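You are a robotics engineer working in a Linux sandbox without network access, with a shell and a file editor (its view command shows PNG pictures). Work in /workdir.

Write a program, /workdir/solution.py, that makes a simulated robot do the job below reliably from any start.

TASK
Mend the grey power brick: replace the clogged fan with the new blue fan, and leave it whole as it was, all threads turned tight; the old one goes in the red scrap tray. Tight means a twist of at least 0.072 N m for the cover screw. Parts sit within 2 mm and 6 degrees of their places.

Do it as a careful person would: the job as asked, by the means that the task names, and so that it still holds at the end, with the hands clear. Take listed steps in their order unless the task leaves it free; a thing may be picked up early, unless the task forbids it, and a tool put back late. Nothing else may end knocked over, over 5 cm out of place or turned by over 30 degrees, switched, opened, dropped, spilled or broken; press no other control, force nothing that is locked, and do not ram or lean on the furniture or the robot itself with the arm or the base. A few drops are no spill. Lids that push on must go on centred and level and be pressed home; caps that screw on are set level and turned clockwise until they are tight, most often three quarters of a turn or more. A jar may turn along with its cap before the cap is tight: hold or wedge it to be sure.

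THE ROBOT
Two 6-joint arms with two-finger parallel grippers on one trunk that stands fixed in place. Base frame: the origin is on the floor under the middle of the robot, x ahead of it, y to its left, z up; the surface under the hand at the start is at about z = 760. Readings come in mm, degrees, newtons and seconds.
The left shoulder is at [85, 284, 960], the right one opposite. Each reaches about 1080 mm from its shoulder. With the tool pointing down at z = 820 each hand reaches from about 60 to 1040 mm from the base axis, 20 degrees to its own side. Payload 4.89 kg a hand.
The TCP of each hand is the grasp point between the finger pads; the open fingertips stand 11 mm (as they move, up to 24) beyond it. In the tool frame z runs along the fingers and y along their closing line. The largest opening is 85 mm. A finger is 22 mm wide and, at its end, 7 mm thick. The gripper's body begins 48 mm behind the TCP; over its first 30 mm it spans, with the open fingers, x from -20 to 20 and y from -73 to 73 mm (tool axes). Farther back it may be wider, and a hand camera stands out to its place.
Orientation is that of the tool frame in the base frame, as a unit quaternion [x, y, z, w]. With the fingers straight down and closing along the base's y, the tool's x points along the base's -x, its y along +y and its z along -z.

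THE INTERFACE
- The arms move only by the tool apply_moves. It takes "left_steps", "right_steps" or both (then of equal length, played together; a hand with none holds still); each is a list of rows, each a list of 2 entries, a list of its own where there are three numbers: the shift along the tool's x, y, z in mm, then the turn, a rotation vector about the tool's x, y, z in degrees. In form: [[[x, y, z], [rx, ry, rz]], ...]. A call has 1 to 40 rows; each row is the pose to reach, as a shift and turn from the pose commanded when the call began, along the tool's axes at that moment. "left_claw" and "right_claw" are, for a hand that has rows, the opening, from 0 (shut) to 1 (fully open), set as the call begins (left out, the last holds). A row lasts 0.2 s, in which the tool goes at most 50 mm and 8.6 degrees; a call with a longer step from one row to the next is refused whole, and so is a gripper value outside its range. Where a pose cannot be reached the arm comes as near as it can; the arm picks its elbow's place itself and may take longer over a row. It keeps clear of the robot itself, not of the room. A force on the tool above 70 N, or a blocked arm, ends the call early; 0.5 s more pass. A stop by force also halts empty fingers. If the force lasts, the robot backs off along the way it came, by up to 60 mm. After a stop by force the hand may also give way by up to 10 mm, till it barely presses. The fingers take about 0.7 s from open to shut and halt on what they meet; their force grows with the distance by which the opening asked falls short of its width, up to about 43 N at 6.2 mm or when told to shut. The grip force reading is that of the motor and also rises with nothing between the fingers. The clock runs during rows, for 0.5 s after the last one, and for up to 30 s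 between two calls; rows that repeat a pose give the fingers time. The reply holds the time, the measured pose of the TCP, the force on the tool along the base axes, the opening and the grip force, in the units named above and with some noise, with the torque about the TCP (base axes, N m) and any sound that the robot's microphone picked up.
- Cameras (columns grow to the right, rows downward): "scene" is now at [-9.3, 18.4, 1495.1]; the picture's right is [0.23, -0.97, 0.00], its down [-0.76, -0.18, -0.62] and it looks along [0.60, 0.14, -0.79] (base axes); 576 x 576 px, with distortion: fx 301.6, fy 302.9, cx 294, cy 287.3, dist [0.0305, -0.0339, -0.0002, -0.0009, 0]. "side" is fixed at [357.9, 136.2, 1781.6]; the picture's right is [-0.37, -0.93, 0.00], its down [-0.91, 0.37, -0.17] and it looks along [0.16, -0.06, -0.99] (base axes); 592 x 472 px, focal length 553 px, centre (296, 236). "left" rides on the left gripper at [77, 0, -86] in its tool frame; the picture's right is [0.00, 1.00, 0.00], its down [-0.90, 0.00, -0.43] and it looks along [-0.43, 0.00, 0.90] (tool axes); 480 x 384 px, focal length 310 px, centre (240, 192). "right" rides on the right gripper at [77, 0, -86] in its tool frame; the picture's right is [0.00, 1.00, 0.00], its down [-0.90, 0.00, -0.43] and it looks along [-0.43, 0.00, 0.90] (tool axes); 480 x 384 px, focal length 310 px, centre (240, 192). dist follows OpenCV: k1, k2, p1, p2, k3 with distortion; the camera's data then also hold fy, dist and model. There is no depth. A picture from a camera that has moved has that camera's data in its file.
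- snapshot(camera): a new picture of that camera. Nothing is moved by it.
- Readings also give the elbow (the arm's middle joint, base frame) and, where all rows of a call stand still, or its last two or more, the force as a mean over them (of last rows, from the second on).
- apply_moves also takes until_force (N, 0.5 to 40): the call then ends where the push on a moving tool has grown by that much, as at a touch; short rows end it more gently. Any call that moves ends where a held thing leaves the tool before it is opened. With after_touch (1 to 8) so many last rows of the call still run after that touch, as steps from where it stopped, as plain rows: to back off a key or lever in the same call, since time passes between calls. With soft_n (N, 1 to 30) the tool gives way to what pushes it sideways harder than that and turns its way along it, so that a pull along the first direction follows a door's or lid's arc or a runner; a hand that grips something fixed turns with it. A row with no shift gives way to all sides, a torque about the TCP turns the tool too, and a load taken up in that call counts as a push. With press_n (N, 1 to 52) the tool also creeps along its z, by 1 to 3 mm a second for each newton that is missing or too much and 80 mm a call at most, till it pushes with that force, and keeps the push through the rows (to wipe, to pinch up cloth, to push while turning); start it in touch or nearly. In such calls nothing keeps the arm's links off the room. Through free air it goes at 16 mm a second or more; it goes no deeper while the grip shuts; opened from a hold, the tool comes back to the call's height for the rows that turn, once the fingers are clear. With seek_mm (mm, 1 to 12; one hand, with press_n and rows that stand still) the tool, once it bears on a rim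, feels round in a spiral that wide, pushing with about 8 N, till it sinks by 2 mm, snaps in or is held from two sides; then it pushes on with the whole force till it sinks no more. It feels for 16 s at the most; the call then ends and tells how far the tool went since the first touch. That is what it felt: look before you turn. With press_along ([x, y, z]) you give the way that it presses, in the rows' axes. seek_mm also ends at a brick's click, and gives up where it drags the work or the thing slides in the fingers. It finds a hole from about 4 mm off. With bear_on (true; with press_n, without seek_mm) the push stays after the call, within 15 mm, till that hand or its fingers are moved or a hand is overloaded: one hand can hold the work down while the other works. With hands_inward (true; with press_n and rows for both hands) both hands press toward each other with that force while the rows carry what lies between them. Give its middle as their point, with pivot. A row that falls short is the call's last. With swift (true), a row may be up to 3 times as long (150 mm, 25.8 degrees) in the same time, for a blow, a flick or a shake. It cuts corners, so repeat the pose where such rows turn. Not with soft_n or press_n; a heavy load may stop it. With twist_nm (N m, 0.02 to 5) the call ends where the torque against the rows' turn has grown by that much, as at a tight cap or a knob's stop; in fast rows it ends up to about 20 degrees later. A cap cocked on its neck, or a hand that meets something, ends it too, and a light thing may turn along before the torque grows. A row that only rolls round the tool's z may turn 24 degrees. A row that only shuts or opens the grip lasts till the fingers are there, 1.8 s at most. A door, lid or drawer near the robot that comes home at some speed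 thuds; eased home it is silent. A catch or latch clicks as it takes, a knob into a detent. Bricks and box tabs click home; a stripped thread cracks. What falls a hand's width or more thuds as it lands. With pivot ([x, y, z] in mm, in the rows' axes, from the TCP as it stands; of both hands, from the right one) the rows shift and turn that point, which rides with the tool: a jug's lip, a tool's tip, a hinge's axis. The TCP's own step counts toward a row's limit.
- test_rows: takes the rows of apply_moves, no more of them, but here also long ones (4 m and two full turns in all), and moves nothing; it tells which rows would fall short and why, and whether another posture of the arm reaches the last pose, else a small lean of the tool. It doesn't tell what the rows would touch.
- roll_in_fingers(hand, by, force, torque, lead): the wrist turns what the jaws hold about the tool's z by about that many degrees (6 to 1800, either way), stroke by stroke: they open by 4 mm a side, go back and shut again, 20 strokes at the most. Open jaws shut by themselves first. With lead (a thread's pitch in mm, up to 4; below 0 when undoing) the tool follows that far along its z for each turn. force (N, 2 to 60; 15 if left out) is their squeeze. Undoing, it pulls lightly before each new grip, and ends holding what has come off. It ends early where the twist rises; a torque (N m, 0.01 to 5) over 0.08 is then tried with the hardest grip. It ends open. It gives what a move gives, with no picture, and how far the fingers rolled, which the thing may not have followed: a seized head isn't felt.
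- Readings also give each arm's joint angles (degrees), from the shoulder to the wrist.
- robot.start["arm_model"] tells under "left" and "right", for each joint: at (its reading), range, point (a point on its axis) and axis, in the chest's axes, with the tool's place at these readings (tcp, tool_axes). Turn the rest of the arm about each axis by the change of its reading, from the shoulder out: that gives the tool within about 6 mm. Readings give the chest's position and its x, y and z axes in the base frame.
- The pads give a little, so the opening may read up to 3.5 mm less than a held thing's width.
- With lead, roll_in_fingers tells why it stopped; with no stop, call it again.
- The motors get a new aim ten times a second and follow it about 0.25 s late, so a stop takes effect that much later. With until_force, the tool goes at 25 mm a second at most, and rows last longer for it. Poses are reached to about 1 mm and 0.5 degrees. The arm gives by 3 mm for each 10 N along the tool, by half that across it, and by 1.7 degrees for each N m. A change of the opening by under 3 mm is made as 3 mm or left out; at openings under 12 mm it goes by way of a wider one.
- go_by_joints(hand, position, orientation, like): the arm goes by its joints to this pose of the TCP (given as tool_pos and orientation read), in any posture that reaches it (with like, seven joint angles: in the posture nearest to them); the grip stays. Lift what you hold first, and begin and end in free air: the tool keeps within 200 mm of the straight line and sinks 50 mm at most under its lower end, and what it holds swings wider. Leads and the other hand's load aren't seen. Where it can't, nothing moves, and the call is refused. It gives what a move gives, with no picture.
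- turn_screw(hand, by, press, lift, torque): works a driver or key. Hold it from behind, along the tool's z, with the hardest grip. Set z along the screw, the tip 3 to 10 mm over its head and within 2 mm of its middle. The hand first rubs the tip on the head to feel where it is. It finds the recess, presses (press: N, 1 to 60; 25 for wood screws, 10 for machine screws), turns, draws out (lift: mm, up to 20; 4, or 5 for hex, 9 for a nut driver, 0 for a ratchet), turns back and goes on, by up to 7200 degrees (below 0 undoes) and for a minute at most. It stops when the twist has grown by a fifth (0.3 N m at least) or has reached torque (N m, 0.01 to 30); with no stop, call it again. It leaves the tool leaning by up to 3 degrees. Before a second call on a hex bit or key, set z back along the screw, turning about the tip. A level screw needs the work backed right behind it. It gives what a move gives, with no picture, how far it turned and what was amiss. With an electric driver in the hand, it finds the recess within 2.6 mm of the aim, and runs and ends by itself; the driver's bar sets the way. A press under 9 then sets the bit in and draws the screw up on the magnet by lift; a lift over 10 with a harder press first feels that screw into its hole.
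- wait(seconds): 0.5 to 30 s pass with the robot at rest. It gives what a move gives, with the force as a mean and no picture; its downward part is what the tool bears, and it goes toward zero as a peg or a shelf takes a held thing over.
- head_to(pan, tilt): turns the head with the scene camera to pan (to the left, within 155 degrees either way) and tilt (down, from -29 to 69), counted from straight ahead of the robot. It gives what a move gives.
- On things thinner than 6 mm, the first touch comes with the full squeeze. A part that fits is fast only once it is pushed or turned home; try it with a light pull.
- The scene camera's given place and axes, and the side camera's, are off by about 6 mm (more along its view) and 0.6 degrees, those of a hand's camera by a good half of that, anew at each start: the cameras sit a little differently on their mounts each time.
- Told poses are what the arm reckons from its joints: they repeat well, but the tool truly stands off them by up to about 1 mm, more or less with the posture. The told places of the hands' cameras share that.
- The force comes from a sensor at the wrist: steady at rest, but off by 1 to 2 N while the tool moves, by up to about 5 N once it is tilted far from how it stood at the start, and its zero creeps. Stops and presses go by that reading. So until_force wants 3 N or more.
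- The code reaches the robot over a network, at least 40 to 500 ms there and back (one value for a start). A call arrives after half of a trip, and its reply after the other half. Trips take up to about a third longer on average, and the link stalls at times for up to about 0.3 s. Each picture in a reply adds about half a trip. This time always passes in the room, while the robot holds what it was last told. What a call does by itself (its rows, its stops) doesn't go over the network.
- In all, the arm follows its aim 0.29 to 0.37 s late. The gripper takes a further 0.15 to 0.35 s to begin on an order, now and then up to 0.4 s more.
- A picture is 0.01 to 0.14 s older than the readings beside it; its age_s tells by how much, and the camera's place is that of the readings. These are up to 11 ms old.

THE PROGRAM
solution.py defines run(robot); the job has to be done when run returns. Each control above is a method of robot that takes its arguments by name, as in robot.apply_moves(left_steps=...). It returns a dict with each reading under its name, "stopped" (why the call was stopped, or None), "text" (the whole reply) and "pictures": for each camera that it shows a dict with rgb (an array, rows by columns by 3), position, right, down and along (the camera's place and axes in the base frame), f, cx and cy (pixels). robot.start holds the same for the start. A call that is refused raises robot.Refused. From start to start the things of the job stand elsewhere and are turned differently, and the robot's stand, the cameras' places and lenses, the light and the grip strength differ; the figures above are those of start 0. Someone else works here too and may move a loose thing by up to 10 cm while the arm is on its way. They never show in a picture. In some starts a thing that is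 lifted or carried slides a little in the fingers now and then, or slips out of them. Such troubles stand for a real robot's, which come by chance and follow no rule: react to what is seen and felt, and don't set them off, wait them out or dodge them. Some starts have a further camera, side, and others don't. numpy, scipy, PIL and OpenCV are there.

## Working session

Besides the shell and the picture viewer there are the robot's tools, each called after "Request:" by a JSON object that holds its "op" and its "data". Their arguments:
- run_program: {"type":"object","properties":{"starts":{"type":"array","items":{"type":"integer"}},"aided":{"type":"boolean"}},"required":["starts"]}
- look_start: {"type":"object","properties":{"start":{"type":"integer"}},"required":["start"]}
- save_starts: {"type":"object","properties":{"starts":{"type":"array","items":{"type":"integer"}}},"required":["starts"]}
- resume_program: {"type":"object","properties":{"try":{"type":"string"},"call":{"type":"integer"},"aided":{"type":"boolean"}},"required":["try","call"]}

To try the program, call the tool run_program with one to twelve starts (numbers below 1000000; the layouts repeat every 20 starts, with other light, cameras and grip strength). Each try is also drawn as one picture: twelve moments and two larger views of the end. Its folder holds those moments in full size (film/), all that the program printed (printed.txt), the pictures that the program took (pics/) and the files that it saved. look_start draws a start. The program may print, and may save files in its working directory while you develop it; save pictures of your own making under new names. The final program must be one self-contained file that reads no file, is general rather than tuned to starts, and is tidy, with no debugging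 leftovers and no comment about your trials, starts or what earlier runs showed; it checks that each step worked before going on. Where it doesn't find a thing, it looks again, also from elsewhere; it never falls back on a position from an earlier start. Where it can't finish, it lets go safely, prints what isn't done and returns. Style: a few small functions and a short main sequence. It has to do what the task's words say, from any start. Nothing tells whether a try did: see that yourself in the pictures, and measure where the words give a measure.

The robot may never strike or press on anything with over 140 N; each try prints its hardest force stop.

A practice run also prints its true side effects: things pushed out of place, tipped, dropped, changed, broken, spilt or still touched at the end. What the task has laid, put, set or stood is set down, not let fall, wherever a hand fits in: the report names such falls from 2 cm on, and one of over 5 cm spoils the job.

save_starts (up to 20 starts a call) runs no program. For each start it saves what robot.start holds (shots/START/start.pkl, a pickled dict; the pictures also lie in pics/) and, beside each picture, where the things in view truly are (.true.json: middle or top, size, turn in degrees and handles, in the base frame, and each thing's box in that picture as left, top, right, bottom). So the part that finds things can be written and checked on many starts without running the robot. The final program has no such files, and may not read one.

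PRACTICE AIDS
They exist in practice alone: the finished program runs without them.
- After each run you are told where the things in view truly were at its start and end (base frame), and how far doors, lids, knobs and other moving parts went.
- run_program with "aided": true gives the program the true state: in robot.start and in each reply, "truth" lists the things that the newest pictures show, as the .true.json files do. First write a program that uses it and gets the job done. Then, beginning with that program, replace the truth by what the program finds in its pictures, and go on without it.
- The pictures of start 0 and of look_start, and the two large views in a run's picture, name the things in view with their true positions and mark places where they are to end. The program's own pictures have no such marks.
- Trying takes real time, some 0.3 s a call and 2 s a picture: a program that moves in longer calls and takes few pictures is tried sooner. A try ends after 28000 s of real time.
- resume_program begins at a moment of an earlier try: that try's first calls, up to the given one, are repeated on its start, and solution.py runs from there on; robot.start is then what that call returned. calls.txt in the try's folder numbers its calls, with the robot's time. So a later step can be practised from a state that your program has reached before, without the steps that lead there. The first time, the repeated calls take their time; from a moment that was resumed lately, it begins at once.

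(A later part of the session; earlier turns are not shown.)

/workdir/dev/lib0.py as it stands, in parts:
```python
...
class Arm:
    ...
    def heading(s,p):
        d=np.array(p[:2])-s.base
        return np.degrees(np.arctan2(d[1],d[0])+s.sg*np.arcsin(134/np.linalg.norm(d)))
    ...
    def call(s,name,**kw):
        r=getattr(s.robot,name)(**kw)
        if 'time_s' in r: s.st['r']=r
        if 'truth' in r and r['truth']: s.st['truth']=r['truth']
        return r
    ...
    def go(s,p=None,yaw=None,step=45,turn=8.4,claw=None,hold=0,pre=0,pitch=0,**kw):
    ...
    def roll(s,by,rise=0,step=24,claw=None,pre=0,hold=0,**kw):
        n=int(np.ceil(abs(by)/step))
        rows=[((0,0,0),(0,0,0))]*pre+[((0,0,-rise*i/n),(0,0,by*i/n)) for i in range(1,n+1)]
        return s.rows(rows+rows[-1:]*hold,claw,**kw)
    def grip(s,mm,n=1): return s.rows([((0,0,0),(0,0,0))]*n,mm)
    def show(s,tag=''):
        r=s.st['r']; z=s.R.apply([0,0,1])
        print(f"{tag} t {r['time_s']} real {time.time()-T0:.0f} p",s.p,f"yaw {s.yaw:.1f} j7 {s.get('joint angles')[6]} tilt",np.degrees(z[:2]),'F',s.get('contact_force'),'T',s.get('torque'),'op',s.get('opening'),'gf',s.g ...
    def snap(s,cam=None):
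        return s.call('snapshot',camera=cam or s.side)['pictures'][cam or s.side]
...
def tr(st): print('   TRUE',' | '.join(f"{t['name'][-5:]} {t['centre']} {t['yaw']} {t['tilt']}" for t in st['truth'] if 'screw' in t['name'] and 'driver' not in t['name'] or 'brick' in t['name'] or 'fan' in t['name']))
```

```bash
cd /workdir; cut -c1-260 runs/006_start0/printed.txt; tail -3 runs/006_start0/calls.txt
```

```text
over t 2.3 real 2 p [690.1 177.9 849.9] yaw -174.7 j7 -165.1 tilt [0.11 0.01] F [-0.2, 0.9, 0.2] T [-0.13, -0.02, 0.01] op 15.1 gf 0.0  
down t 3.5 real 3 p [689.9 178.1 832.9] yaw -174.5 j7 -165.0 tilt [ 0.12 -0.11] F [-0.3, 0.6, 0.7] T [-0.07, -0.04, 0.01] op 15.1 gf 0.1  
shut t 4.8 real 5 p [690.1 178.1 833.1] yaw -174.5 j7 -165.0 tilt [-0.34 -0.13] F [0.3, -0.1, 0.7] T [0.02, -0.04, 0.02] op 8.9 gf 42.5  
undo t 8.3 real 17 p [689.9 177.8 833.7] yaw 155.6 j7 165.2 tilt [-0.14 -0.09] F [-0.6, 0.0, 0.1] T [-0.03, -0.05, -0.01] op 8.9 gf 42.8  
open t 9.7 real 19 p [689.9 177.7 833.8] yaw 155.6 j7 165.2 tilt [-0.14 -0.09] F [-0.2, -0.2, 0.1] T [0.03, -0.02, 0.0] op 14.4 gf 0.0  
back t 13.2 real 22 p [690.  178.3 833.9] yaw -174.5 j7 -164.9 tilt [-0.02  0.34] F [-0.2, -0.4, 0.6] T [0.06, -0.03, 0.01] op 14.4 gf 0.1  
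   TRUE brick [759.0, 215.0, 777.0] -137.0 0 | e fan [681.0, 106.0, 765.0] 23.0 0 | cover [759.0, 215.0, 797.0] -137.0 0 | screw [801.0, 282.0, 799.0] -136.0 0 | screw [828.0, 253.0, 799.0] -137.0 0 | screw [690.0, 178.0, 800.0] -177.0 0 | screw [718.0, 149.0,
shut t 14.7 real 25 p [690.  178.2 833.9] yaw -174.4 j7 -164.7 tilt [-0.01  0.23] F [-0.3, 0.3, 0.1] T [-0.01, -0.04, 0.02] op 8.9 gf 42.3  
undo t 18.2 real 38 p [689.9 178.5 834.5] yaw 155.8 j7 165.3 tilt [ 0.09 -0.14] F [0.0, -0.1, -0.1] T [0.03, -0.02, 0.0] op 8.9 gf 42.8  
open t 19.6 real 40 p [689.9 178.5 834.5] yaw 155.8 j7 165.3 tilt [ 0.09 -0.14] F [-0.4, 0.2, 0.3] T [-0.01, -0.06, 0.0] op 14.9 gf 0.1  
back t 23.1 real 43 p [690.1 178.2 834.9] yaw -174.4 j7 -164.8 tilt [-0.13  0.22] F [-0.3, 0.0, 0.2] T [0.0, -0.05, -0.02] op 14.9 gf 0.1  
   TRUE brick [759.0, 216.0, 777.0] -137.0 0 | e fan [681.0, 106.0, 765.0] 23.0 0 | cover [759.0, 216.0, 797.0] -137.0 0 | screw [801.0, 282.0, 799.0] -137.0 0 | screw [828.0, 253.0, 799.0] -137.0 0 | screw [690.0, 178.0, 800.0] 153.0 0 | screw [718.0, 149.0, 
shut t 24.8 real 47 p [690.2 178.  835.2] yaw -174.2 j7 -164.6 tilt [-0.13  0.22] F [-0.2, 0.2, 0.8] T [-0.02, -0.05, -0.02] op 8.9 gf 42.4  
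undo t 28.4 real 58 p [690.4 177.8 836. ] yaw 155.8 j7 165.3 tilt [-0.09  0.14] F [-0.9, 0.3, 2.9] T [0.02, -0.07, -0.02] op 8.9 gf 42.2  
open t 30.1 real 61 p [690.3 177.9 835.2] yaw 155.8 j7 165.4 tilt [-0.09  0.14] F [-0.1, 0.0, 0.6] T [0.01, -0.02, 0.0] op 14.9 gf 0.1  
back t 33.6 real 63 p [690.3 177.7 835.4] yaw -174.4 j7 -164.8 tilt [-0.12  0.11] F [-0.2, -0.1, 0.3] T [0.01, -0.04, 0.0] op 15.1 gf 0.1  
   TRUE brick [759.0, 216.0, 777.0] -137.0 0 | e fan [681.0, 106.0, 765.0] 23.0 0 | cover [759.0, 216.0, 797.0] -137.0 0 | screw [801.0, 282.0, 799.0] -137.0 0 | screw [828.0, 253.0, 799.0] -137.0 0 | screw [690.0, 178.0, 801.0] 124.0 0 | screw [718.0, 149.0, 
shut t 35.2 real 67 p [690.3 177.7 835.5] yaw -174.3 j7 -164.7 tilt [-0.01  0.11] F [0.1, 0.2, 0.2] T [-0.04, -0.02, 0.0] op 8.9 gf 43.0  
undo t 38.7 real 76 p [690.1 178.2 836.1] yaw 155.6 j7 165.2 tilt [0.02 0.11] F [-0.3, 0.0, 0.4] T [0.03, -0.06, -0.02] op 8.9 gf 43.2  
open t 40.0 real 79 p [690.1 178.2 836.1] yaw 155.6 j7 165.2 tilt [0.02 0.11] F [-0.4, 0.1, 0.1] T [0.0, -0.06, 0.0] op 14.4 gf 0.1  
back t 43.6 real 81 p [690.2 177.6 835.2] yaw -174.4 j7 -164.8 tilt [-0.24  0.22] F [0.2, 0.2, 0.2] T [-0.01, 0.03, 0.0] op 14.4 gf 0.0  
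   TRUE brick [759.0, 216.0, 777.0] -137.0 0 | e fan [681.0, 106.0, 765.0] 23.0 0 | cover [759.0, 216.0, 797.0] -137.0 0 | screw [801.0, 282.0, 799.0] -137.0 0 | screw [828.0, 253.0, 799.0] -137.0 0 | screw [690.0, 178.0, 802.0] 93.0 0 | screw [717.0, 149.0, 7
shut t 45.3 real 84 p [690.2 177.6 835.3] yaw -174.3 j7 -164.6 tilt [-0.24  0.22] F [0.2, 0.1, 0.2] T [-0.01, 0.01, 0.0] op 8.9 gf 42.8  
undo t 48.8 real 96 p [689.9 178.  836.6] yaw 155.8 j7 165.2 tilt [-0.02 -0.11] F [-0.2, -0.2, 0.6] T [0.03, -0.02, 0.0] op 8.9 gf 42.7  
open t 50.2 real 98 p [689.9 177.9 836.6] yaw 155.6 j7 165.2 tilt [-0.02 -0.11] F [-0.3, 0.0, -0.1] T [0.01, -0.04, 0.0] op 14.9 gf 0.0  
back t 53.7 real 101 p [689.8 178.5 836.9] yaw -174.5 j7 -164.9 tilt [-0.13  0.22] F [-0.1, 0.1, 0.0] T [-0.02, -0.03, -0.01] op 14.9 gf 0.0  
   TRUE brick [759.0, 216.0, 777.0] -137.0 0 | e fan [681.0, 106.0, 765.0] 23.0 0 | cover [759.0, 216.0, 797.0] -137.0 0 | screw [800.0, 282.0, 799.0] -137.0 0 | screw [828.0, 253.0, 799.0] -137.0 0 | screw [690.0, 178.0, 802.0] 63.0 0 | screw [718.0, 149.0, 7
pull t 56.8 real 108 p [689.7 178.3 840.7] yaw -174.4 j7 -164.8 tilt [-0.12  0.11] F [-0.4, 0.3, -0.1] T [-0.04, -0.07, -0.02] op 8.9 gf 43.0  
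   TRUE brick [759.0, 216.0, 777.0] -137.0 0 | e fan [681.0, 106.0, 765.0] 23.0 0 | cover [759.0, 216.0, 797.0] -137.0 0 | screw [828.0, 253.0, 799.0] -137.0 0 | screw [690.0, 178.0, 806.0] 68.0 0 | screw [717.0, 149.0, 799.0] -137.0 0
   TRUE brick [759.0, 216.0, 777.0] -137.0 0 | e fan [681.0, 106.0, 765.0] 23.0 0 | cover [759.0, 216.0, 797.0] -137.0 0 | screw [828.0, 253.0, 799.0] -137.0 0 | screw [690.0, 178.0, 802.0] 68.0 0 | screw [717.0, 149.0, 799.0] -137.0 0
over t 62.1 real 119 p [717.9 148.8 850.1] yaw -176.4 j7 -164.9 tilt [0.22 0.35] F [0.1, 0.4, 0.0] T [-0.06, 0.0, -0.01] op 15.1 gf 0.0  
down t 63.2 real 120 p [718.2 148.6 833.2] yaw -176.4 j7 -165.1 tilt [-0.21 -0.47] F [-0.2, 0.1, 0.7] T [0.0, -0.05, 0.01] op 15.1 gf 0.0  
row 2 steps farther than a row can; nothing moved
   TRUE brick [759.0, 216.0, 777.0] -137.0 0 | e fan [681.0, 106.0, 765.0] 23.0 0 | cover [759.0, 216.0, 797.0] -137.0 0 | screw [828.0, 253.0, 799.0] -137.0 0 | screw [690.0, 178.0, 802.0] 68.0 0 | screw [717.0, 149.0, 799.0] -137.0 0
undo t 66.2 real 126 p [718.7 148.7 835.7] yaw -92.9 j7 -81.4 tilt [-0.   -0.16] F [-0.2, -0.1, 1.3] T [0.05, -0.05, -0.01] op 0.0 gf 32.6 stopped in row 5 (left hand): the held thing left the tool; the commanded pose is now the  
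back t 68.6 real 130 p [719.  147.5 835.7] yaw -186.9 j7 -175.2 tilt [-0.11  0.12] F [-0.6, 0.2, 0.2] T [-0.02, -0.09, -0.02] op 14.9 gf 0.1  
   TRUE brick [759.0, 215.0, 777.0] -137.0 0 | e fan [681.0, 106.0, 765.0] 23.0 0 | cover [759.0, 215.0, 797.0] -137.0 0 | screw [828.0, 253.0, 799.0] -137.0 0 | screw [690.0, 178.0, 802.0] 68.0 0 | screw [717.0, 149.0, 799.0] -127.0 0
undo t 72.9 real 135 p [718.7 148.2 836.7] yaw 143.1 j7 154.6 tilt [-0.04 -0.11] F [-0.3, 0.1, 0.1] T [-0.01, -0.06, -0.02] op 0.0 gf 34.9  
back t 77.2 real 139 p [718.9 147.5 836.1] yaw -187.2 j7 -175.5 tilt [-0.21  0.24] F [0.1, -0.1, 0.2] T [0.02, 0.01, 0.0] op 14.9 gf 0.1  
   TRUE brick [759.0, 215.0, 777.0] -137.0 0 | e fan [681.0, 106.0, 765.0] 23.0 0 | cover [759.0, 215.0, 797.0] -137.0 0 | screw [828.0, 253.0, 799.0] -137.0 0 | screw [690.0, 177.0, 802.0] 68.0 0 | screw [717.0, 148.0, 799.0] -127.0 0
undo t 81.6 real 142 p [718.8 147.8 837.4] yaw 143.0 j7 154.7 tilt [-0.11  0.04] F [-0.3, 0.0, 0.4] T [0.0, -0.06, 0.0] op 0.0 gf 34.0  
back t 85.7 real 145 p [718.9 147.7 837.6] yaw -187.1 j7 -175.4 tilt [-0.1   0.24] F [-0.4, 0.2, 0.4] T [-0.01, -0.06, 0.0] op 14.9 gf 0.2  
   TRUE brick [759.0, 215.0, 777.0] -137.0 0 | e fan [681.0, 106.0, 765.0] 23.0 0 | cover [759.0, 215.0, 797.0] -137.0 0 | screw [828.0, 253.0, 799.0] -137.0 0 | screw [690.0, 177.0, 802.0] 68.0 0 | screw [717.0, 148.0, 799.0] -127.0 0
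undo t 90.0 real 149 p [718.9 147.7 837.7] yaw 143.3 j7 155.0 tilt [-0.22  0.07] F [-0.2, 0.2, 0.2] T [-0.02, -0.05, -0.01] op 0.0 gf 34.3  
back t 94.2 real 152 p [718.8 147.6 838.2] yaw -187.0 j7 -175.3 tilt [-0.11  0.12] F [-0.3, -0.3, 0.3] T [0.05, -0.05, 0.0] op 14.9 gf 0.0  
   TRUE brick [759.0, 215.0, 777.0] -137.0 0 | e fan [681.0, 106.0, 765.0] 23.0 0 | cover [759.0, 215.0, 797.0] -137.0 0 | screw [828.0, 253.0, 799.0] -137.0 0 | screw [690.0, 177.0, 802.0] 68.0 0 | screw [717.0, 148.0, 799.0] -127.0 0
pull t 97.2 real 155 p [718.5 147.6 841.6] yaw -186.8 j7 -175.2 tilt [0. 0.] F [-0.1, 0.2, -0.1] T [-0.03, -0.04, -0.01] op 0.0 gf 34.3  
   TRUE brick [759.0, 215.0, 777.0] -137.0 0 | e fan [681.0, 106.0, 765.0] 23.0 0 | cover [759.0, 215.0, 797.0] -137.0 0 | screw [828.0, 253.0, 799.0] -137.0 0 | screw [690.0, 177.0, 802.0] 68.0 0 | screw [717.0, 148.0, 799.0] -127.0 0
   TRUE brick [759.0, 215.0, 777.0] -137.0 0 | e fan [681.0, 106.0, 765.0] 23.0 0 | cover [759.0, 215.0, 797.0] -137.0 0 | screw [828.0, 253.0, 799.0] -137.0 0 | screw [690.0, 177.0, 802.0] 68.0 0 | screw [717.0, 148.0, 799.0] -127.0 0
over t 102.7 real 160 p [828.7 253.7 850.3] yaw -167.8 j7 -165.4 tilt [-0.23 -0.02] F [-0.4, 0.2, 0.3] T [-0.02, -0.08, -0.02] op 14.9 gf 0.1  
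down t 103.9 real 161 p [827.2 252.3 832.8] yaw -167.3 j7 -164.8 tilt [0.22 0.14] F [0.1, 0.1, 0.7] T [-0.01, 0.0, -0.01] op 14.9 gf 0.1  
row 2 steps farther than a row can; nothing moved
   TRUE brick [759.0, 215.0, 777.0] -137.0 0 | e fan [681.0, 106.0, 765.0] 23.0 0 | cover [759.0, 215.0, 797.0] -137.0 0 | screw [828.0, 253.0, 799.0] -137.0 0 | screw [690.0, 177.0, 802.0] 68.0 0 | screw [717.0, 148.0, 799.0] -127.0 0 | brick [1143.0, 237.0, 
undo t 108.3 real 173 p [828.1 252.1 833.5] yaw 162.8 j7 165.3 tilt [-0.11  0.02] F [-1.8, -0.6, 0.6] T [-0.03, -0.01, -0.01] op 8.9 gf 43.2  
back t 112.5 real 177 p [827.9 252.2 833.9] yaw -167.4 j7 -164.9 tilt [ 0.24 -0.09] F [-0.2, -0.2, 0.4] T [0.02, -0.03, -0.02] op 15.6 gf 0.1  
   TRUE brick [759.0, 215.0, 777.0] -137.0 0 | e fan [681.0, 106.0, 765.0] 23.0 0 | cover [759.0, 215.0, 797.0] -137.0 0 | screw [829.0, 252.0, 800.0] -171.0 0 | screw [690.0, 177.0, 802.0] 67.0 0 | screw [717.0, 148.0, 799.0] -127.0 0 | brick [1143.0, 237.0, 
undo t 117.1 real 190 p [827.9 252.  834.4] yaw 162.6 j7 165.2 tilt [-0.11  0.02] F [-0.5, -0.1, 0.5] T [-0.03, -0.03, -0.01] op 8.9 gf 42.8  
back t 121.2 real 194 p [827.7 251.6 834.3] yaw -167.5 j7 -165.0 tilt [ 0.01 -0.11] F [-0.1, 0.0, -0.1] T [0.0, -0.02, -0.02] op 14.9 gf 0.0  
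   TRUE brick [759.0, 215.0, 777.0] -137.0 0 | e fan [681.0, 106.0, 765.0] 23.0 0 | cover [759.0, 215.0, 797.0] -137.0 0 | screw [828.0, 252.0, 800.0] 159.0 0 | screw [690.0, 177.0, 802.0] 67.0 0 | screw [717.0, 148.0, 799.0] -127.0 0 | brick [1143.0, 237.0, 7
undo t 125.8 real 206 p [827.7 252.  835. ] yaw 163.0 j7 165.5 tilt [0. 0.] F [-0.8, -0.7, 0.4] T [0.04, -0.06, -0.03] op 8.9 gf 42.6  
back t 129.9 real 210 p [827.8 251.8 835.1] yaw -167.3 j7 -164.7 tilt [-0.01  0.11] F [-0.3, 0.1, 0.3] T [0.0, -0.05, 0.0] op 14.4 gf 0.0  
   TRUE brick [759.0, 215.0, 777.0] -137.0 0 | e fan [681.0, 106.0, 765.0] 23.0 0 | cover [759.0, 215.0, 797.0] -137.0 0 | screw [828.0, 252.0, 801.0] 130.0 0 | screw [690.0, 177.0, 802.0] 67.0 0 | screw [718.0, 148.0, 799.0] -127.0 0 | brick [1143.0, 237.0, 7
undo t 134.2 real 222 p [828.  251.8 835.9] yaw 162.9 j7 165.3 tilt [ 0.08 -0.24] F [0.0, -0.5, 0.1] T [0.0, 0.0, -0.01] op 8.9 gf 42.9  
back t 138.3 real 226 p [828.1 251.9 835.9] yaw -167.3 j7 -164.8 tilt [0. 0.] F [0.2, 0.3, -0.1] T [-0.04, 0.02, 0.0] op 14.4 gf 0.0  
   TRUE brick [759.0, 214.0, 777.0] -137.0 0 | e fan [681.0, 106.0, 765.0] 23.0 0 | cover [759.0, 214.0, 797.0] -137.0 0 | screw [829.0, 252.0, 802.0] 99.0 0 | screw [690.0, 177.0, 802.0] 67.0 0 | screw [718.0, 148.0, 799.0] -127.0 0 | brick [1143.0, 237.0, 78
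pull t 141.6 real 234 p [827.5 251.9 838.3] yaw -167.3 j7 -164.6 tilt [-0.01  0.11] F [-0.7, -0.5, -3.6] T [0.07, -0.06, -0.01] op 8.9 gf 42.5  
   TRUE brick [760.0, 215.0, 779.0] -137.0 1 | e fan [681.0, 106.0, 765.0] 23.0 0 | cover [759.0, 215.0, 799.0] -137.0 1 | screw [801.0, 281.0, 801.0] -137.0 1 | screw [828.0, 252.0, 804.0] 100.0 1 | screw [691.0, 177.0, 802.0] 68.0 1 | screw [718.0, 148.0, 79
   TRUE brick [760.0, 215.0, 777.0] -137.0 0 | e fan [681.0, 106.0, 765.0] 23.0 0 | cover [760.0, 215.0, 797.0] -137.0 0 | screw [801.0, 282.0, 799.0] -137.0 0 | screw [829.0, 252.0, 802.0] 100.0 0 | screw [691.0, 177.0, 802.0] 68.0 0 | screw [718.0, 148.0, 79
over t 147.3 real 243 p [800.5 282.2 850.1] yaw -165.6 j7 -165.3 tilt [-0.11 -0.01] F [0.0, 0.0, 0.5] T [0.0, -0.02, 0.0] op 14.9 gf 0.0  
down t 148.5 real 244 p [801.9 282.3 833.9] yaw -165.1 j7 -164.8 tilt [-0.11 -0.01] F [-0.4, 0.0, 0.7] T [-0.01, -0.07, 0.0] op 14.9 gf 0.1  
undo t 152.6 real 255 p [801.1 282.2 834.1] yaw 164.7 j7 165.0 tilt [ 0.23 -0.03] F [0.3, 0.4, 0.4] T [-0.09, 0.04, -0.02] op 8.9 gf 42.7  
back t 156.7 real 259 p [801.6 281.7 833.9] yaw -165.3 j7 -165.0 tilt [-0.1  -0.13] F [-0.3, 0.2, 0.4] T [-0.03, -0.05, -0.01] op 14.4 gf 0.1  
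   TRUE brick [760.0, 215.0, 777.0] -137.0 0 | e fan [681.0, 106.0, 765.0] 23.0 0 | cover [760.0, 215.0, 797.0] -137.0 0 | screw [801.0, 282.0, 800.0] -167.0 0 | screw [829.0, 253.0, 802.0] 100.0 0 | screw [691.0, 177.0, 802.0] 68.0 0 | screw [718.0, 149.0, 79
undo t 161.1 real 271 p [801.8 282.  834.8] yaw 164.8 j7 165.1 tilt [ 0.11 -0.02] F [0.1, 0.2, 0.4] T [0.02, -0.06, -0.02] op 8.9 gf 42.9  
back t 165.3 real 275 p [801.4 281.9 834.4] yaw -164.9 j7 -164.7 tilt [ 0.02 -0.11] F [0.0, 0.5, 0.5] T [-0.08, -0.02, 0.0] op 14.9 gf 0.1  
   TRUE brick [760.0, 215.0, 777.0] -137.0 0 | e fan [681.0, 106.0, 765.0] 23.0 0 | cover [760.0, 215.0, 797.0] -137.0 0 | screw [802.0, 282.0, 800.0] 163.0 0 | screw [829.0, 253.0, 802.0] 100.0 0 | screw [691.0, 178.0, 802.0] 68.0 0 | screw [719.0, 149.0, 799
undo t 169.8 real 286 p [801.3 282.  835.3] yaw 164.8 j7 165.1 tilt [0.36 0.07] F [-0.3, -0.8, 0.1] T [0.02, -0.14, -0.01] op 8.9 gf 42.9  
back t 173.8 real 289 p [801.4 281.9 835.7] yaw -165.1 j7 -164.8 tilt [ 0.03 -0.23] F [-0.5, 0.1, 0.2] T [-0.02, -0.09, -0.01] op 14.4 gf 0.1  
   TRUE brick [760.0, 215.0, 777.0] -137.0 0 | e fan [681.0, 106.0, 765.0] 23.0 0 | cover [760.0, 215.0, 797.0] -137.0 0 | screw [802.0, 282.0, 801.0] 133.0 0 | screw [829.0, 253.0, 802.0] 100.0 0 | screw [691.0, 178.0, 802.0] 68.0 0 | screw [719.0, 149.0, 799
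undo t 178.3 real 301 p [801.9 281.6 838.7] yaw 164.9 j7 165.2 tilt [ 0.21 -0.14] F [-0.9, 0.1, 5.9] T [-0.12, -0.02, -0.02] op 0.0 gf 33.2  
back t 182.9 real 306 p [801.7 282.2 835.9] yaw -165.1 j7 -164.9 tilt [ 0.36 -0.07] F [-0.2, 0.0, 0.2] T [0.0, -0.04, -0.02] op 14.9 gf 0.0  
   TRUE brick [761.0, 216.0, 777.0] -137.0 0 | e fan [681.0, 106.0, 765.0] 23.0 0 | cover [761.0, 216.0, 797.0] -137.0 0 | screw [802.0, 282.0, 802.0] 93.0 0 | screw [830.0, 253.0, 802.0] 100.0 0 | screw [692.0, 178.0, 802.0] 68.0 0 | screw [719.0, 149.0, 799.
undo t 187.4 real 317 p [801.2 281.8 836.6] yaw 164.9 j7 165.2 tilt [ 0.23 -0.03] F [-0.4, 0.4, 0.1] T [-0.03, -0.04, -0.01] op 8.9 gf 43.3  
back t 191.5 real 321 p [801.3 282.  836.8] yaw -165.1 j7 -164.9 tilt [-0.08 -0.24] F [-0.3, 0.1, -0.3] T [0.0, -0.04, -0.01] op 14.4 gf 0.2  
   TRUE brick [760.0, 215.0, 777.0] -137.0 0 | e fan [681.0, 106.0, 765.0] 23.0 0 | cover [760.0, 215.0, 797.0] -137.0 0 | screw [802.0, 282.0, 802.0] 63.0 0 | screw [829.0, 253.0, 802.0] 100.0 0 | screw [691.0, 177.0, 802.0] 68.0 0 | screw [718.0, 148.0, 799.
pull t 194.7 real 327 p [801.1 281.9 840.9] yaw -165.1 j7 -164.6 tilt [-0.16  0.33] F [-0.3, 0.3, 0.1] T [-0.05, -0.07, -0.01] op 0.0 gf 34.3 stopped in row 4 (left hand): the held thing left the tool; the commanded pose is now the  
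   TRUE brick [760.0, 215.0, 777.0] -137.0 0 | e fan [681.0, 106.0, 765.0] 23.0 0 | cover [760.0, 215.0, 797.0] -137.0 0 | screw [829.0, 253.0, 802.0] 100.0 0 | screw [691.0, 178.0, 802.0] 68.0 0 | screw [719.0, 149.0, 799.0] -127.0 0 | brick [1143.0, 237.0, 7
   TRUE brick [760.0, 215.0, 777.0] -137.0 0 | e fan [681.0, 106.0, 765.0] 23.0 0 | cover [760.0, 215.0, 797.0] -137.0 0 | screw [802.0, 282.0, 802.0] 64.0 0 | screw [829.0, 253.0, 802.0] 100.0 0 | screw [691.0, 178.0, 802.0] 68.0 0 | screw [719.0, 149.0, 799.
   TRUE brick [760.0, 215.0, 777.0] -137.0 0 | e fan [681.0, 106.0, 765.0] 23.0 0 | cover [760.0, 215.0, 797.0] -137.0 0 | screw [802.0, 282.0, 802.0] 64.0 0 | screw [829.0, 253.0, 802.0] 100.0 0 | screw [691.0, 178.0, 802.0] 68.0 0 | screw [719.0, 149.0, 799.
102 199.3 s apply_moves
103 205.0 s apply_moves
104 205.2 s snapshot
```

```bash
cd /workdir; tail -3 runs/006_start0/calls.txt; cat > dev/e1.py <<'E'
def run(robot):
    st={'r':robot.start,'truth':robot.start['truth']}
    L=Arm(robot,'left',st); R=Arm(robot,'right',st)
    print(robot.start.keys())
    s=(719,149); h=L.heading(s)
    L.go([s[0],s[1],850],h-165,claw=15,turn=25,step=100,swift=True,hold=1)
    L.go([s[0],s[1],832.3],h-165,step=10); L.show('down')
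    for i in range(6):
        L.roll(-330,0.6,claw=0,pre=1); L.show('undo')
        L.go([s[0],s[1],832.4],h-165,claw=15,pre=1,turn=24,swift=True); L.show('back')
    L.go(L.p+[0,0,20])
    L.go([760,215,880],43,claw=85,turn=24,swift=True,hold=1); L.snap(); tr(st)
E
cat dev/lib0.py dev/e1.py > solution.py
```

```text
102 199.3 s apply_moves
103 205.0 s apply_moves
104 205.2 s snapshot
```

Request:
{"op": "resume_program", "data": {"try": "006_start0", "call": 103, "aided": true}}

```text
start 0: the program ran to its end; ended at 262 s after 17 calls; force stops 0; side effects: none; picture: runs/007_start0/film.png
truly, at the start (base frame, mm): grey power brick middle [759.0, 216.0, 777.0], turned -137.0 degrees; new blue fan middle [681.0, 106.0, 765.0], turned 23.0 degrees; brick cover middle [759.0, 216.0, 797.0], turned -137.0 degrees; cover screw middle [801.0, 282.0, 799.0], turned -137.0 degrees; cover screw middle [828.0, 253.0, 799.0], turned -137.0 degrees; cover screw middle [690.0, 178.0, 799.0], turned -137.0 degrees; cover screw middle [718.0, 149.0, 799.0], turned -137.0 degrees; scrap top [387.0, -52.0, 764.0], turned -138.0 degrees; laptop power button middle [726.0, -90.0, 769.0], slid to -0.0 (shut 0.0, open 2.0); red scrap tray middle [387.0, -52.0, 771.0], turned -138.0 degrees; cleaning cloth middle [553.0, -272.0, 761.0], its own corners [[540.0, -159.0, 761.0], [442.0, -281.0, 761.0], [563.0, -382.0, 761.0], [661.0, -259.0, 761.0]], 100% lying open; cross screwdriver middle [563.0, 175.0, 775.0], turned -149.0 degrees; laptop lid middle [878.0, -166.0, 881.0], turned to 108.1 degrees (shut 0.0, open 125.0); pen middle [647.0, -364.0, 765.0], turned -127.0 degrees; stapler arm middle [749.0, -383.0, 801.0], turned to -0.0 degrees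 (shut 0.0, open 9.0); laptop middle [885.0, -21.0, 768.0], turned 177.0 degrees
truly, at the end (base frame, mm): grey power brick middle [761.0, 216.0, 777.0], turned -136.0 degrees; new blue fan middle [681.0, 106.0, 765.0], turned 23.0 degrees; brick cover middle [761.0, 216.0, 797.0], turned -136.0 degrees; cover screw middle [802.0, 282.0, 802.0], turned 72.0 degrees; cover screw middle [830.0, 254.0, 802.0], turned 100.0 degrees; cover screw middle [692.0, 178.0, 802.0], turned 68.0 degrees; cover screw middle [719.0, 149.0, 802.0], turned 51.0 degrees; scrap top [387.0, -52.0, 764.0], turned -138.0 degrees; parts dish middle [902.0, 173.0, 770.0], turned -135.0 degrees; cross screwdriver middle [563.0, 175.0, 775.0], turned -149.0 degrees; laptop middle [885.0, -21.0, 768.0], turned 177.0 degrees; laptop power button middle [726.0, -90.0, 769.0], slid to -0.0 (shut 0.0, open 2.0); red scrap tray middle [387.0, -52.0, 771.0], turned -138.0 degrees; cleaning cloth middle [553.0, -272.0, 761.0], its own corners [[540.0, -159.0, 761.0], [442.0, -281.0, 761.0], [563.0, -382.0, 761.0], [661.0, -259.0, 761.0]], 100% lying open; laptop lid middle [878.0, -166.0, 881.0], turned to 108.1 degrees (shut 0.0, open 125.0); base cover middle [1147.0, 241.0, 800.0], turned -138.0 degrees
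truly, parts that move: laptop power button slides from 0 (shut) to 2 (open) mm: -0 at the start, -0 to -0 on the way, -0 at the end; laptop lid turns from 0 (shut) to 125 (open) degrees: 108.1 at the start, 108.1 to 108.1 on the way, 108.1 at the end; stapler arm turns from 0 (shut) to 9 (open) degrees: -0 at the start, -0 to -0 on the way, -0 at the end
left_contact_force', 'left_torque', 'left_opening', 'left_grasp_force', 'left_joint angles', 'left_elbow', 'right_tool_pos', 'right_orientation', 'right_contact_force', 'right_torque', 'right_opening', 'right_grasp_force', 'right_joint angles', 'right_elbow', "left joints allow a turn about the tool's z of", 'chest position', 'chest axes', 'head pan, tilt', 'truth', 'pictures', 'arm_model'])
down t 207.8 real 319 p [718.5 149.1 832.2] yaw -176.6 j7 -165.1 tilt [-0.11 -0.12] F [-0.7, 0.2, 1.5] T [-0.02, -0.02, 0.0] op 14.9 gf 0.1  
undo t 211.9 real 332 p [719.  148.9 833. ] yaw 153.5 j7 165.1 tilt [-0.09  0.14] F [0.6, 1.2, 0.8] T [-0.03, -0.11, -0.01] op 8.9 gf 42.9  
back t 215.9 real 336 p [718.8 148.4 832.4] yaw -176.6 j7 -165.1 tilt [ 0.   -0.11] F [-0.6, 0.6, 0.0] T [-0.08, -0.09, -0.02] op 15.1 gf 0.0  
undo t 220.0 real 349 p [719.4 149.1 833.2] yaw 153.4 j7 164.9 tilt [ 0.11 -0.03] F [0.1, 0.6, 0.7] T [0.0, -0.04, -0.01] op 8.9 gf 42.7  
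back t 224.1 real 354 p [718.7 148.9 832.2] yaw -176.6 j7 -165.1 tilt [-0.11 -0.12] F [-0.1, 0.0, 0.2] T [-0.01, -0.03, 0.01] op 15.1 gf 0.1  
undo t 228.3 real 371 p [718.6 148.9 833.2] yaw 153.7 j7 165.2 tilt [0.03 0.11] F [-2.5, -0.4, 3.2] T [-0.07, -0.01, -0.01] op 8.9 gf 42.8  
back t 232.4 real 380 p [719.1 148.8 832.5] yaw -177.0 j7 -165.6 tilt [-0.11 -0.23] F [0.0, 0.2, 0.4] T [-0.04, -0.01, 0.0] op 15.1 gf 0.1  
undo t 236.8 real 394 p [718.8 148.9 832.9] yaw 153.3 j7 164.8 tilt [ 0.11 -0.03] F [-0.7, 0.1, 1.9] T [-0.01, -0.02, 0.0] op 8.9 gf 42.5  
back t 241.0 real 406 p [718.9 148.8 832.2] yaw -176.4 j7 -165.0 tilt [ 0.12 -0.23] F [-0.4, 0.1, 0.1] T [-0.01, -0.07, 0.0] op 14.9 gf 0.1  
undo t 245.1 real 417 p [719.  148.8 832.5] yaw 153.4 j7 164.9 tilt [ 0.06 -0.25] F [-0.5, -0.2, 0.1] T [0.03, -0.1, 0.01] op 8.9 gf 43.2  
back t 249.2 real 421 p [719.  149.  832.7] yaw -176.3 j7 -164.8 tilt [0.11 0.  ] F [-0.4, 0.2, 0.2] T [-0.03, -0.07, -0.01] op 14.9 gf 0.0  
undo t 253.4 real 431 p [718.9 149.2 832.6] yaw 153.8 j7 165.2 tilt [-0.33  0.08] F [-0.2, 0.4, 0.5] T [-0.07, -0.04, 0.0] op 8.9 gf 43.2  
back t 257.5 real 435 p [719.4 148.8 832.9] yaw -176.9 j7 -165.5 tilt [ 0.35 -0.33] F [-0.3, 0.0, 0.3] T [0.0, -0.06, 0.0] op 14.9 gf 0.0  
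   TRUE brick [761.0, 216.0, 777.0] -136.0 0 | e fan [681.0, 106.0, 765.0] 23.0 0 | cover [761.0, 216.0, 797.0] -136.0 0 | screw [802.0, 282.0, 802.0] 72.0 0 | screw [830.0, 254.0, 802.0] 100.0 0 | screw [692.0, 178.0, 802.0] 68.0 0 | screw [719.0, 149.0, 802.0] 51.0 0
```

```bash
cd /workdir; ls runs; tail -3 runs/007*/calls.txt
```

```text
002_start0
003_start0
004_start0
005_start0
006_start0
007_start0
118 258.4 s apply_moves
119 261.4 s apply_moves
120 261.5 s snapshot
```

```bash
cd /workdir; cat > dev/e1.py <<'E'
def run(robot):
    st={'r':robot.start,'truth':robot.start['truth']}
    L=Arm(robot,'left',st); R=Arm(robot,'right',st)
    c=np.array([760.7,215.8]); yaw=44
    L.go([*c,840],yaw,claw=70); L.show()
    L.go([*c,816.5],yaw,step=10); L.show()
    L.grip(54,2); L.show('grip'); L.snap()
    L.go([*c,822],yaw,step=1); L.call('wait',seconds=0.5); L.show('lift'); L.snap(); tr(st)
    L.go([*c,860],yaw,step=5); L.call('wait',seconds=0.5); L.show('lift'); L.snap(); tr(st)
    L.go([560,20,880],yaw,step=20); L.snap(); tr(st)
    # look at the cover from the side with the other hand
    L.snap('scene'); L.snap('side')
    L.go([560,-20,800],yaw,step=20)
    L.go([560,-20,780],yaw,step=1,until_force=4); L.show('set'); L.snap(); tr(st)
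    L.grip(70,2); L.go(L.p+[0,0,80]); L.snap(); tr(st)
    L.go([*c,900],-46,claw=85); L.snap(); tr(st)
    L.go([*c,850],-46); L.snap()
    L.go([*c,870],44); L.snap()
    L.go([*c,870],134); L.snap()
    print([t for t in st['truth'] if 'fan' in t['name'] or 'brick' in t['name'] or 'top' in t])
E
cat dev/lib0.py dev/e1.py > solution.py
```

```text
(no output)
```

Request:
{"op": "resume_program", "data": {"try": "007_start0", "call": 120, "aided": true}}

```text
start 0: the program crashed; ended at 279 s after 16 calls; force stops 0; side effects: gb cover is still touched; picture: runs/008_start0/film.png
truly, at the start (base frame, mm): grey power brick middle [759.0, 216.0, 777.0], turned -137.0 degrees; new blue fan middle [681.0, 106.0, 765.0], turned 23.0 degrees; brick cover middle [759.0, 216.0, 797.0], turned -137.0 degrees; cover screw middle [801.0, 282.0, 799.0], turned -137.0 degrees; cover screw middle [828.0, 253.0, 799.0], turned -137.0 degrees; cover screw middle [690.0, 178.0, 799.0], turned -137.0 degrees; cover screw middle [718.0, 149.0, 799.0], turned -137.0 degrees; scrap top [387.0, -52.0, 764.0], turned -138.0 degrees; laptop power button middle [726.0, -90.0, 769.0], slid to -0.0 (shut 0.0, open 2.0); red scrap tray middle [387.0, -52.0, 771.0], turned -138.0 degrees; cleaning cloth middle [553.0, -272.0, 761.0], its own corners [[540.0, -159.0, 761.0], [442.0, -281.0, 761.0], [563.0, -382.0, 761.0], [661.0, -259.0, 761.0]], 100% lying open; cross screwdriver middle [563.0, 175.0, 775.0], turned -149.0 degrees; laptop lid middle [878.0, -166.0, 881.0], turned to 108.1 degrees (shut 0.0, open 125.0); pen middle [647.0, -364.0, 765.0], turned -127.0 degrees; stapler arm middle [749.0, -383.0, 801.0], turned to -0.0 degrees (shut 0.0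, open 9.0); laptop middle [885.0, -21.0, 768.0], turned 177.0 degrees
truly, at the end (base frame, mm): grey power brick middle [569.0, 31.0, 827.0], turned -138.0 degrees; new blue fan middle [681.0, 106.0, 765.0], turned 23.0 degrees; brick cover middle [568.0, 28.0, 859.0], turned -136.0 degrees; cover screw middle [499.0, -10.0, 861.0], turned 69.0 degrees; cover screw middle [526.0, -39.0, 861.0], turned 51.0 degrees; scrap top [387.0, -52.0, 764.0], turned -138.0 degrees; cross screwdriver middle [563.0, 175.0, 775.0], turned -149.0 degrees; laptop power button middle [726.0, -90.0, 769.0], slid to -0.0 (shut 0.0, open 2.0); red scrap tray middle [387.0, -52.0, 771.0], turned -138.0 degrees; cleaning cloth middle [553.0, -272.0, 761.0], its own corners [[540.0, -159.0, 761.0], [442.0, -281.0, 761.0], [563.0, -382.0, 761.0], [661.0, -259.0, 761.0]], 100% lying open; laptop middle [885.0, -21.0, 768.0], turned 177.0 degrees; laptop lid middle [878.0, -166.0, 881.0], turned to 108.1 degrees (shut 0.0, open 125.0); parts dish middle [902.0, 173.0, 770.0], turned -135.0 degrees; pen middle [647.0, -364.0, 765.0], turned -127.0 degrees; stapler arm middle [749.0, -383.0, 801.0], turned to -0.0 degrees (shut 0.0, open 9.0)
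truly, parts that move: laptop power button slides from 0 (shut) to 2 (open) mm: -0 at the start, -0 to -0 on the way, -0 at the end; laptop lid turns from 0 (shut) to 125 (open) degrees: 108.1 at the start, 108.1 to 108.1 on the way, 108.1 at the end; stapler arm turns from 0 (shut) to 9 (open) degrees: -0 at the start, -0 to -0 on the way, -0 at the end
 t 263.1 real 127 p [760.6 215.3 840.1] yaw 44.0 j7 49.7 tilt [0.11 0.04] F [0.0, -0.4, 0.3] T [0.06, -0.02, 0.01] op 70.1 gf 0.1  
 t 264.5 real 128 p [760.6 216.4 816.6] yaw 44.0 j7 49.7 tilt [0.11 0.04] F [0.0, -0.4, 0.2] T [0.05, -0.02, 0.01] op 70.1 gf 0.0  
grip t 266.4 real 131 p [760.6 216.5 816.7] yaw 44.0 j7 49.6 tilt [0.11 0.04] F [-0.8, 0.1, 1.9] T [-0.12, 0.07, -0.02] op 58.1 gf 20.6  
lift t 269.6 real 138 p [761.1 215.5 820.8] yaw 44.0 j7 49.6 tilt [-0.17 -0.19] F [-0.6, -0.1, -3.4] T [-0.12, 0.18, -0.01] op 58.1 gf 20.8  
   TRUE brick [761.0, 216.0, 778.0] -136.0 0 | e fan [681.0, 106.0, 765.0] 23.0 0 | cover [761.0, 215.0, 802.0] -136.0 0 | screw [830.0, 254.0, 802.0] 100.0 0 | screw [692.0, 178.0, 804.0] 68.0 0 | screw [720.0, 149.0, 804.0] 51.0 0 | brick [1143.0, 237.0, 780.0] -138.0 0
lift t 273.3 real 147 p [760.6 215.6 861. ] yaw 44.0 j7 49.7 tilt [0.11 0.04] F [-0.2, 0.1, -6.1] T [-0.02, -0.03, -0.01] op 58.1 gf 20.5  
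   TRUE brick [763.0, 218.0, 810.0] -137.0 7 | e fan [681.0, 106.0, 765.0] 23.0 0 | cover [761.0, 215.0, 842.0] -136.0 0 | screw [829.0, 254.0, 843.0] 100.0 7 | screw [692.0, 178.0, 844.0] 68.0 0 | screw [719.0, 149.0, 844.0] 51.0 0 | brick [1143.0, 237.0, 780.0] -138.0 0
   TRUE brick [569.0, 31.0, 828.0] -138.0 7 | e fan [681.0, 106.0, 765.0] 23.0 0 | cover [567.0, 28.0, 859.0] -136.0 0 | screw [636.0, 66.0, 861.0] 100.0 7 | screw [499.0, -10.0, 861.0] 68.0 0 | screw [526.0, -39.0, 861.0] 51.0 0
Traceback (most recent call last):
  File "solution.py", line 71, in run
    L.go([560,-20,780],yaw,step=1,until_force=4); L.show('set'); L.snap(); tr(st)
    ~~~~^^^^^^^^^^^^^^^^^^^^^^^^^^^^^^^^^^^^^^^^
  File "solution.py", line 44, in go
    return s.rows(rows+rows[-1:]*hold,claw,**kw)
           ~~~~~~^^^^^^^^^^^^^^^^^^^^^^^^^^^^^^^
  File "solution.py", line 33, in rows
    return s.call('apply_moves',**kw)
           ~~~~~~^^^^^^^^^^^^^^^^^^^^
  File "solution.py", line 26, in call
    r=getattr(s.robot,name)(**kw)
Refused: the rows must be a list of 1 to 40 entries
```

```bash
cd /workdir; cut -c1-420 runs/008*/printed.txt | head -12; ls runs/008*/pics/*.png
```

```text
 t 263.1 real 127 p [760.6 215.3 840.1] yaw 44.0 j7 49.7 tilt [0.11 0.04] F [0.0, -0.4, 0.3] T [0.06, -0.02, 0.01] op 70.1 gf 0.1  
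 t 264.5 real 128 p [760.6 216.4 816.6] yaw 44.0 j7 49.7 tilt [0.11 0.04] F [0.0, -0.4, 0.2] T [0.05, -0.02, 0.01] op 70.1 gf 0.0  
grip t 266.4 real 131 p [760.6 216.5 816.7] yaw 44.0 j7 49.6 tilt [0.11 0.04] F [-0.8, 0.1, 1.9] T [-0.12, 0.07, -0.02] op 58.1 gf 20.6  
lift t 269.6 real 138 p [761.1 215.5 820.8] yaw 44.0 j7 49.6 tilt [-0.17 -0.19] F [-0.6, -0.1, -3.4] T [-0.12, 0.18, -0.01] op 58.1 gf 20.8  
   TRUE brick [761.0, 216.0, 778.0] -136.0 0 | e fan [681.0, 106.0, 765.0] 23.0 0 | cover [761.0, 215.0, 802.0] -136.0 0 | screw [830.0, 254.0, 802.0] 100.0 0 | screw [692.0, 178.0, 804.0] 68.0 0 | screw [720.0, 149.0, 804.0] 51.0 0 | brick [1143.0, 237.0, 780.0] -138.0 0
lift t 273.3 real 147 p [760.6 215.6 861. ] yaw 44.0 j7 49.7 tilt [0.11 0.04] F [-0.2, 0.1, -6.1] T [-0.02, -0.03, -0.01] op 58.1 gf 20.5  
   TRUE brick [763.0, 218.0, 810.0] -137.0 7 | e fan [681.0, 106.0, 765.0] 23.0 0 | cover [761.0, 215.0, 842.0] -136.0 0 | screw [829.0, 254.0, 843.0] 100.0 7 | screw [692.0, 178.0, 844.0] 68.0 0 | screw [719.0, 149.0, 844.0] 51.0 0 | brick [1143.0, 237.0, 780.0] -138.0 0
   TRUE brick [569.0, 31.0, 828.0] -138.0 7 | e fan [681.0, 106.0, 765.0] 23.0 0 | cover [567.0, 28.0, 859.0] -136.0 0 | screw [636.0, 66.0, 861.0] 100.0 7 | screw [499.0, -10.0, 861.0] 68.0 0 | screw [526.0, -39.0, 861.0] 51.0 0
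Traceback (most recent call last):
runs/008_start0/pics/152_left.png
runs/008_start0/pics/156_left.png
runs/008_start0/pics/160_left.png
runs/008_start0/pics/163_left.png
runs/008_start0/pics/165_left.png
runs/008_start0/pics/166_scene.png
runs/008_start0/pics/167_side.png
```

```bash
cd /workdir; python3 - <<'E'
s=open('dev/e1.py').read()
s=s.replace("    c=np.array([760.7,215.8]); yaw=44\n","""    c=np.array([760.7,215.8]); yaw=44
    s=(829.6,253.8); h=L.heading(s)
    L.go([s[0],s[1],850],h-165,claw=15,turn=25,step=100,swift=True,hold=1)
    L.go([s[0],s[1],832.5],h-165,step=10); L.show('down')
    for i in range(2):
        L.roll(-330,0.6,claw=0,pre=1); L.show('undo')
        L.go([s[0],s[1],832.5],h-165,claw=15,pre=1,turn=24,swift=True); L.show('back')
    L.go(L.p+[0,0,20])
    L.go([760,215,880],43,claw=85,turn=24,swift=True,hold=1); L.snap(); tr(st)
""").replace("L.go([560,-20,800],yaw,step=20)","L.go([560,-20,880],yaw,step=20); L.go([560,-20,792],yaw,step=20)").replace("[560,-20,780]","[560,-20,772]").replace("L.go([560,20,880],yaw,step=20); L.snap(); tr(st)","L.go([560,20,880],yaw,step=20)").replace("    L.snap('scene'); L.snap('side')\n","")
open('dev/e1.py','w').write(s)
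E
cat dev/lib0.py dev/e1.py > solution.py
```

```text
(no output)
```

Request:
{"op": "resume_program", "data": {"try": "007_start0", "call": 120, "aided": true}}

```text
start 0: the program crashed; ended at 303 s after 23 calls; force stops 0; side effects: gb cover is still touched; picture: runs/009_start0/film.png
truly, at the start (base frame, mm): grey power brick middle [759.0, 216.0, 777.0], turned -137.0 degrees; new blue fan middle [681.0, 106.0, 765.0], turned 23.0 degrees; brick cover middle [759.0, 216.0, 797.0], turned -137.0 degrees; cover screw middle [801.0, 282.0, 799.0], turned -137.0 degrees; cover screw middle [828.0, 253.0, 799.0], turned -137.0 degrees; cover screw middle [690.0, 178.0, 799.0], turned -137.0 degrees; cover screw middle [718.0, 149.0, 799.0], turned -137.0 degrees; scrap top [387.0, -52.0, 764.0], turned -138.0 degrees; laptop power button middle [726.0, -90.0, 769.0], slid to -0.0 (shut 0.0, open 2.0); red scrap tray middle [387.0, -52.0, 771.0], turned -138.0 degrees; cleaning cloth middle [553.0, -272.0, 761.0], its own corners [[540.0, -159.0, 761.0], [442.0, -281.0, 761.0], [563.0, -382.0, 761.0], [661.0, -259.0, 761.0]], 100% lying open; cross screwdriver middle [563.0, 175.0, 775.0], turned -149.0 degrees; laptop lid middle [878.0, -166.0, 881.0], turned to 108.1 degrees (shut 0.0, open 125.0); pen middle [647.0, -364.0, 765.0], turned -127.0 degrees; stapler arm middle [749.0, -383.0, 801.0], turned to -0.0 degrees (shut 0.0, open 9.0); laptop middle [885.0, -21.0, 768.0], turned 177.0 degrees
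truly, at the end (base frame, mm): grey power brick middle [761.0, 216.0, 777.0], turned -136.0 degrees; new blue fan middle [681.0, 106.0, 765.0], turned 23.0 degrees; brick cover middle [565.0, 26.0, 859.0], turned -136.0 degrees; air hood middle [741.0, 197.0, 799.0], turned -136.0 degrees; cover screw middle [496.0, -12.0, 860.0], turned 68.0 degrees; cover screw middle [523.0, -41.0, 860.0], turned 51.0 degrees; clogged fan middle [735.0, 191.0, 795.0], turned -136.0 degrees; scrap top [387.0, -52.0, 764.0], turned -138.0 degrees; cross screwdriver middle [563.0, 175.0, 775.0], turned -149.0 degrees; red scrap tray middle [387.0, -52.0, 771.0], turned -138.0 degrees; laptop power button middle [726.0, -90.0, 769.0], slid to -0.0 (shut 0.0, open 2.0); cleaning cloth middle [553.0, -272.0, 761.0], its own corners [[540.0, -159.0, 761.0], [442.0, -281.0, 761.0], [563.0, -382.0, 761.0], [661.0, -259.0, 761.0]], 100% lying open; laptop middle [885.0, -21.0, 768.0], turned 177.0 degrees; laptop lid middle [878.0, -166.0, 881.0], turned to 108.1 degrees (shut 0.0, open 125.0); parts dish middle [902.0, 173.0, 770.0], turned -135.0 degrees; pen middle [647.0, -364.0, 765.0], turned -127.0 degrees
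truly, parts that move: laptop power button slides from 0 (shut) to 2 (open) mm: -0 at the start, -0 to -0 on the way, -0 at the end; laptop lid turns from 0 (shut) to 125 (open) degrees: 108.1 at the start, 108.1 to 108.1 on the way, 108.1 at the end; stapler arm turns from 0 (shut) to 9 (open) degrees: -0 at the start, -0 to -0 on the way, -0 at the end
1] op 14.4 gf 0.0  
   TRUE brick [761.0, 216.0, 777.0] -136.0 0 | e fan [681.0, 106.0, 765.0] 23.0 0 | cover [761.0, 216.0, 797.0] -136.0 0 | screw [802.0, 283.0, 802.0] 72.0 0 | screw [830.0, 254.0, 802.0] 39.0 0 | screw [692.0, 178.0, 802.0] 68.0 0 | screw [719.0, 149.0, 802.0] 51.0 0
 t 287.4 real 40 p [760.4 215.7 839.2] yaw 44.2 j7 49.8 tilt [-0.26  0.02] F [-0.2, 0.3, 0.8] T [-0.04, -0.05, 0.01] op 70.1 gf 0.0  
 t 288.7 real 41 p [761.5 216.  817. ] yaw 43.8 j7 49.3 tilt [ 0.09 -0.21] F [0.1, -0.2, 0.4] T [0.05, 0.0, 0.0] op 70.1 gf 0.0  
grip t 290.2 real 46 p [761.1 215.8 817. ] yaw 43.8 j7 49.4 tilt [ 0.09 -0.21] F [-0.1, -0.3, 0.6] T [0.03, -0.01, 0.0] op 58.1 gf 20.7  
lift t 293.5 real 53 p [760.9 215.7 821.7] yaw 44.2 j7 49.9 tilt [-0.04  0.11] F [-0.3, 0.0, -0.5] T [0.0, -0.06, 0.0] op 58.1 gf 20.4  
   TRUE brick [761.0, 216.0, 777.0] -136.0 0 | e fan [681.0, 106.0, 765.0] 23.0 0 | cover [761.0, 216.0, 802.0] -136.0 0 | screw [830.0, 254.0, 804.0] 39.0 0 | screw [692.0, 178.0, 803.0] 69.0 0 | screw [720.0, 149.0, 803.0] 51.0 0 | brick [1143.0, 237.0, 780.0] -138.0 0
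lift t 297.2 real 60 p [760.7 215.7 860.2] yaw 44.2 j7 49.9 tilt [-0.04  0.11] F [0.4, -0.2, -0.7] T [0.03, 0.04, -0.01] op 58.1 gf 20.9  
   TRUE brick [761.0, 216.0, 777.0] -136.0 0 | e fan [681.0, 106.0, 765.0] 23.0 0 | cover [761.0, 216.0, 841.0] -136.0 0 | screw [829.0, 254.0, 842.0] 39.0 0 | screw [692.0, 178.0, 842.0] 69.0 0 | screw [719.0, 149.0, 842.0] 51.0 0 | brick [1143.0, 237.0, 780.0] -138.0 0
Traceback (most recent call last):
  File "solution.py", line 78, in run
    L.go([560,-20,772],yaw,step=1,until_force=4); L.show('set'); L.snap(); tr(st)
    ~~~~^^^^^^^^^^^^^^^^^^^^^^^^^^^^^^^^^^^^^^^^
  File "solution.py", line 44, in go
    return s.rows(rows+rows[-1:]*hold,claw,**kw)
           ~~~~~~^^^^^^^^^^^^^^^^^^^^^^^^^^^^^^^
  File "solution.py", line 33, in rows
    return s.call('apply_moves',**kw)
           ~~~~~~^^^^^^^^^^^^^^^^^^^^
  File "solution.py", line 26, in call
    r=getattr(s.robot,name)(**kw)
Refused: the rows must be a list of 1 to 40 entries
```

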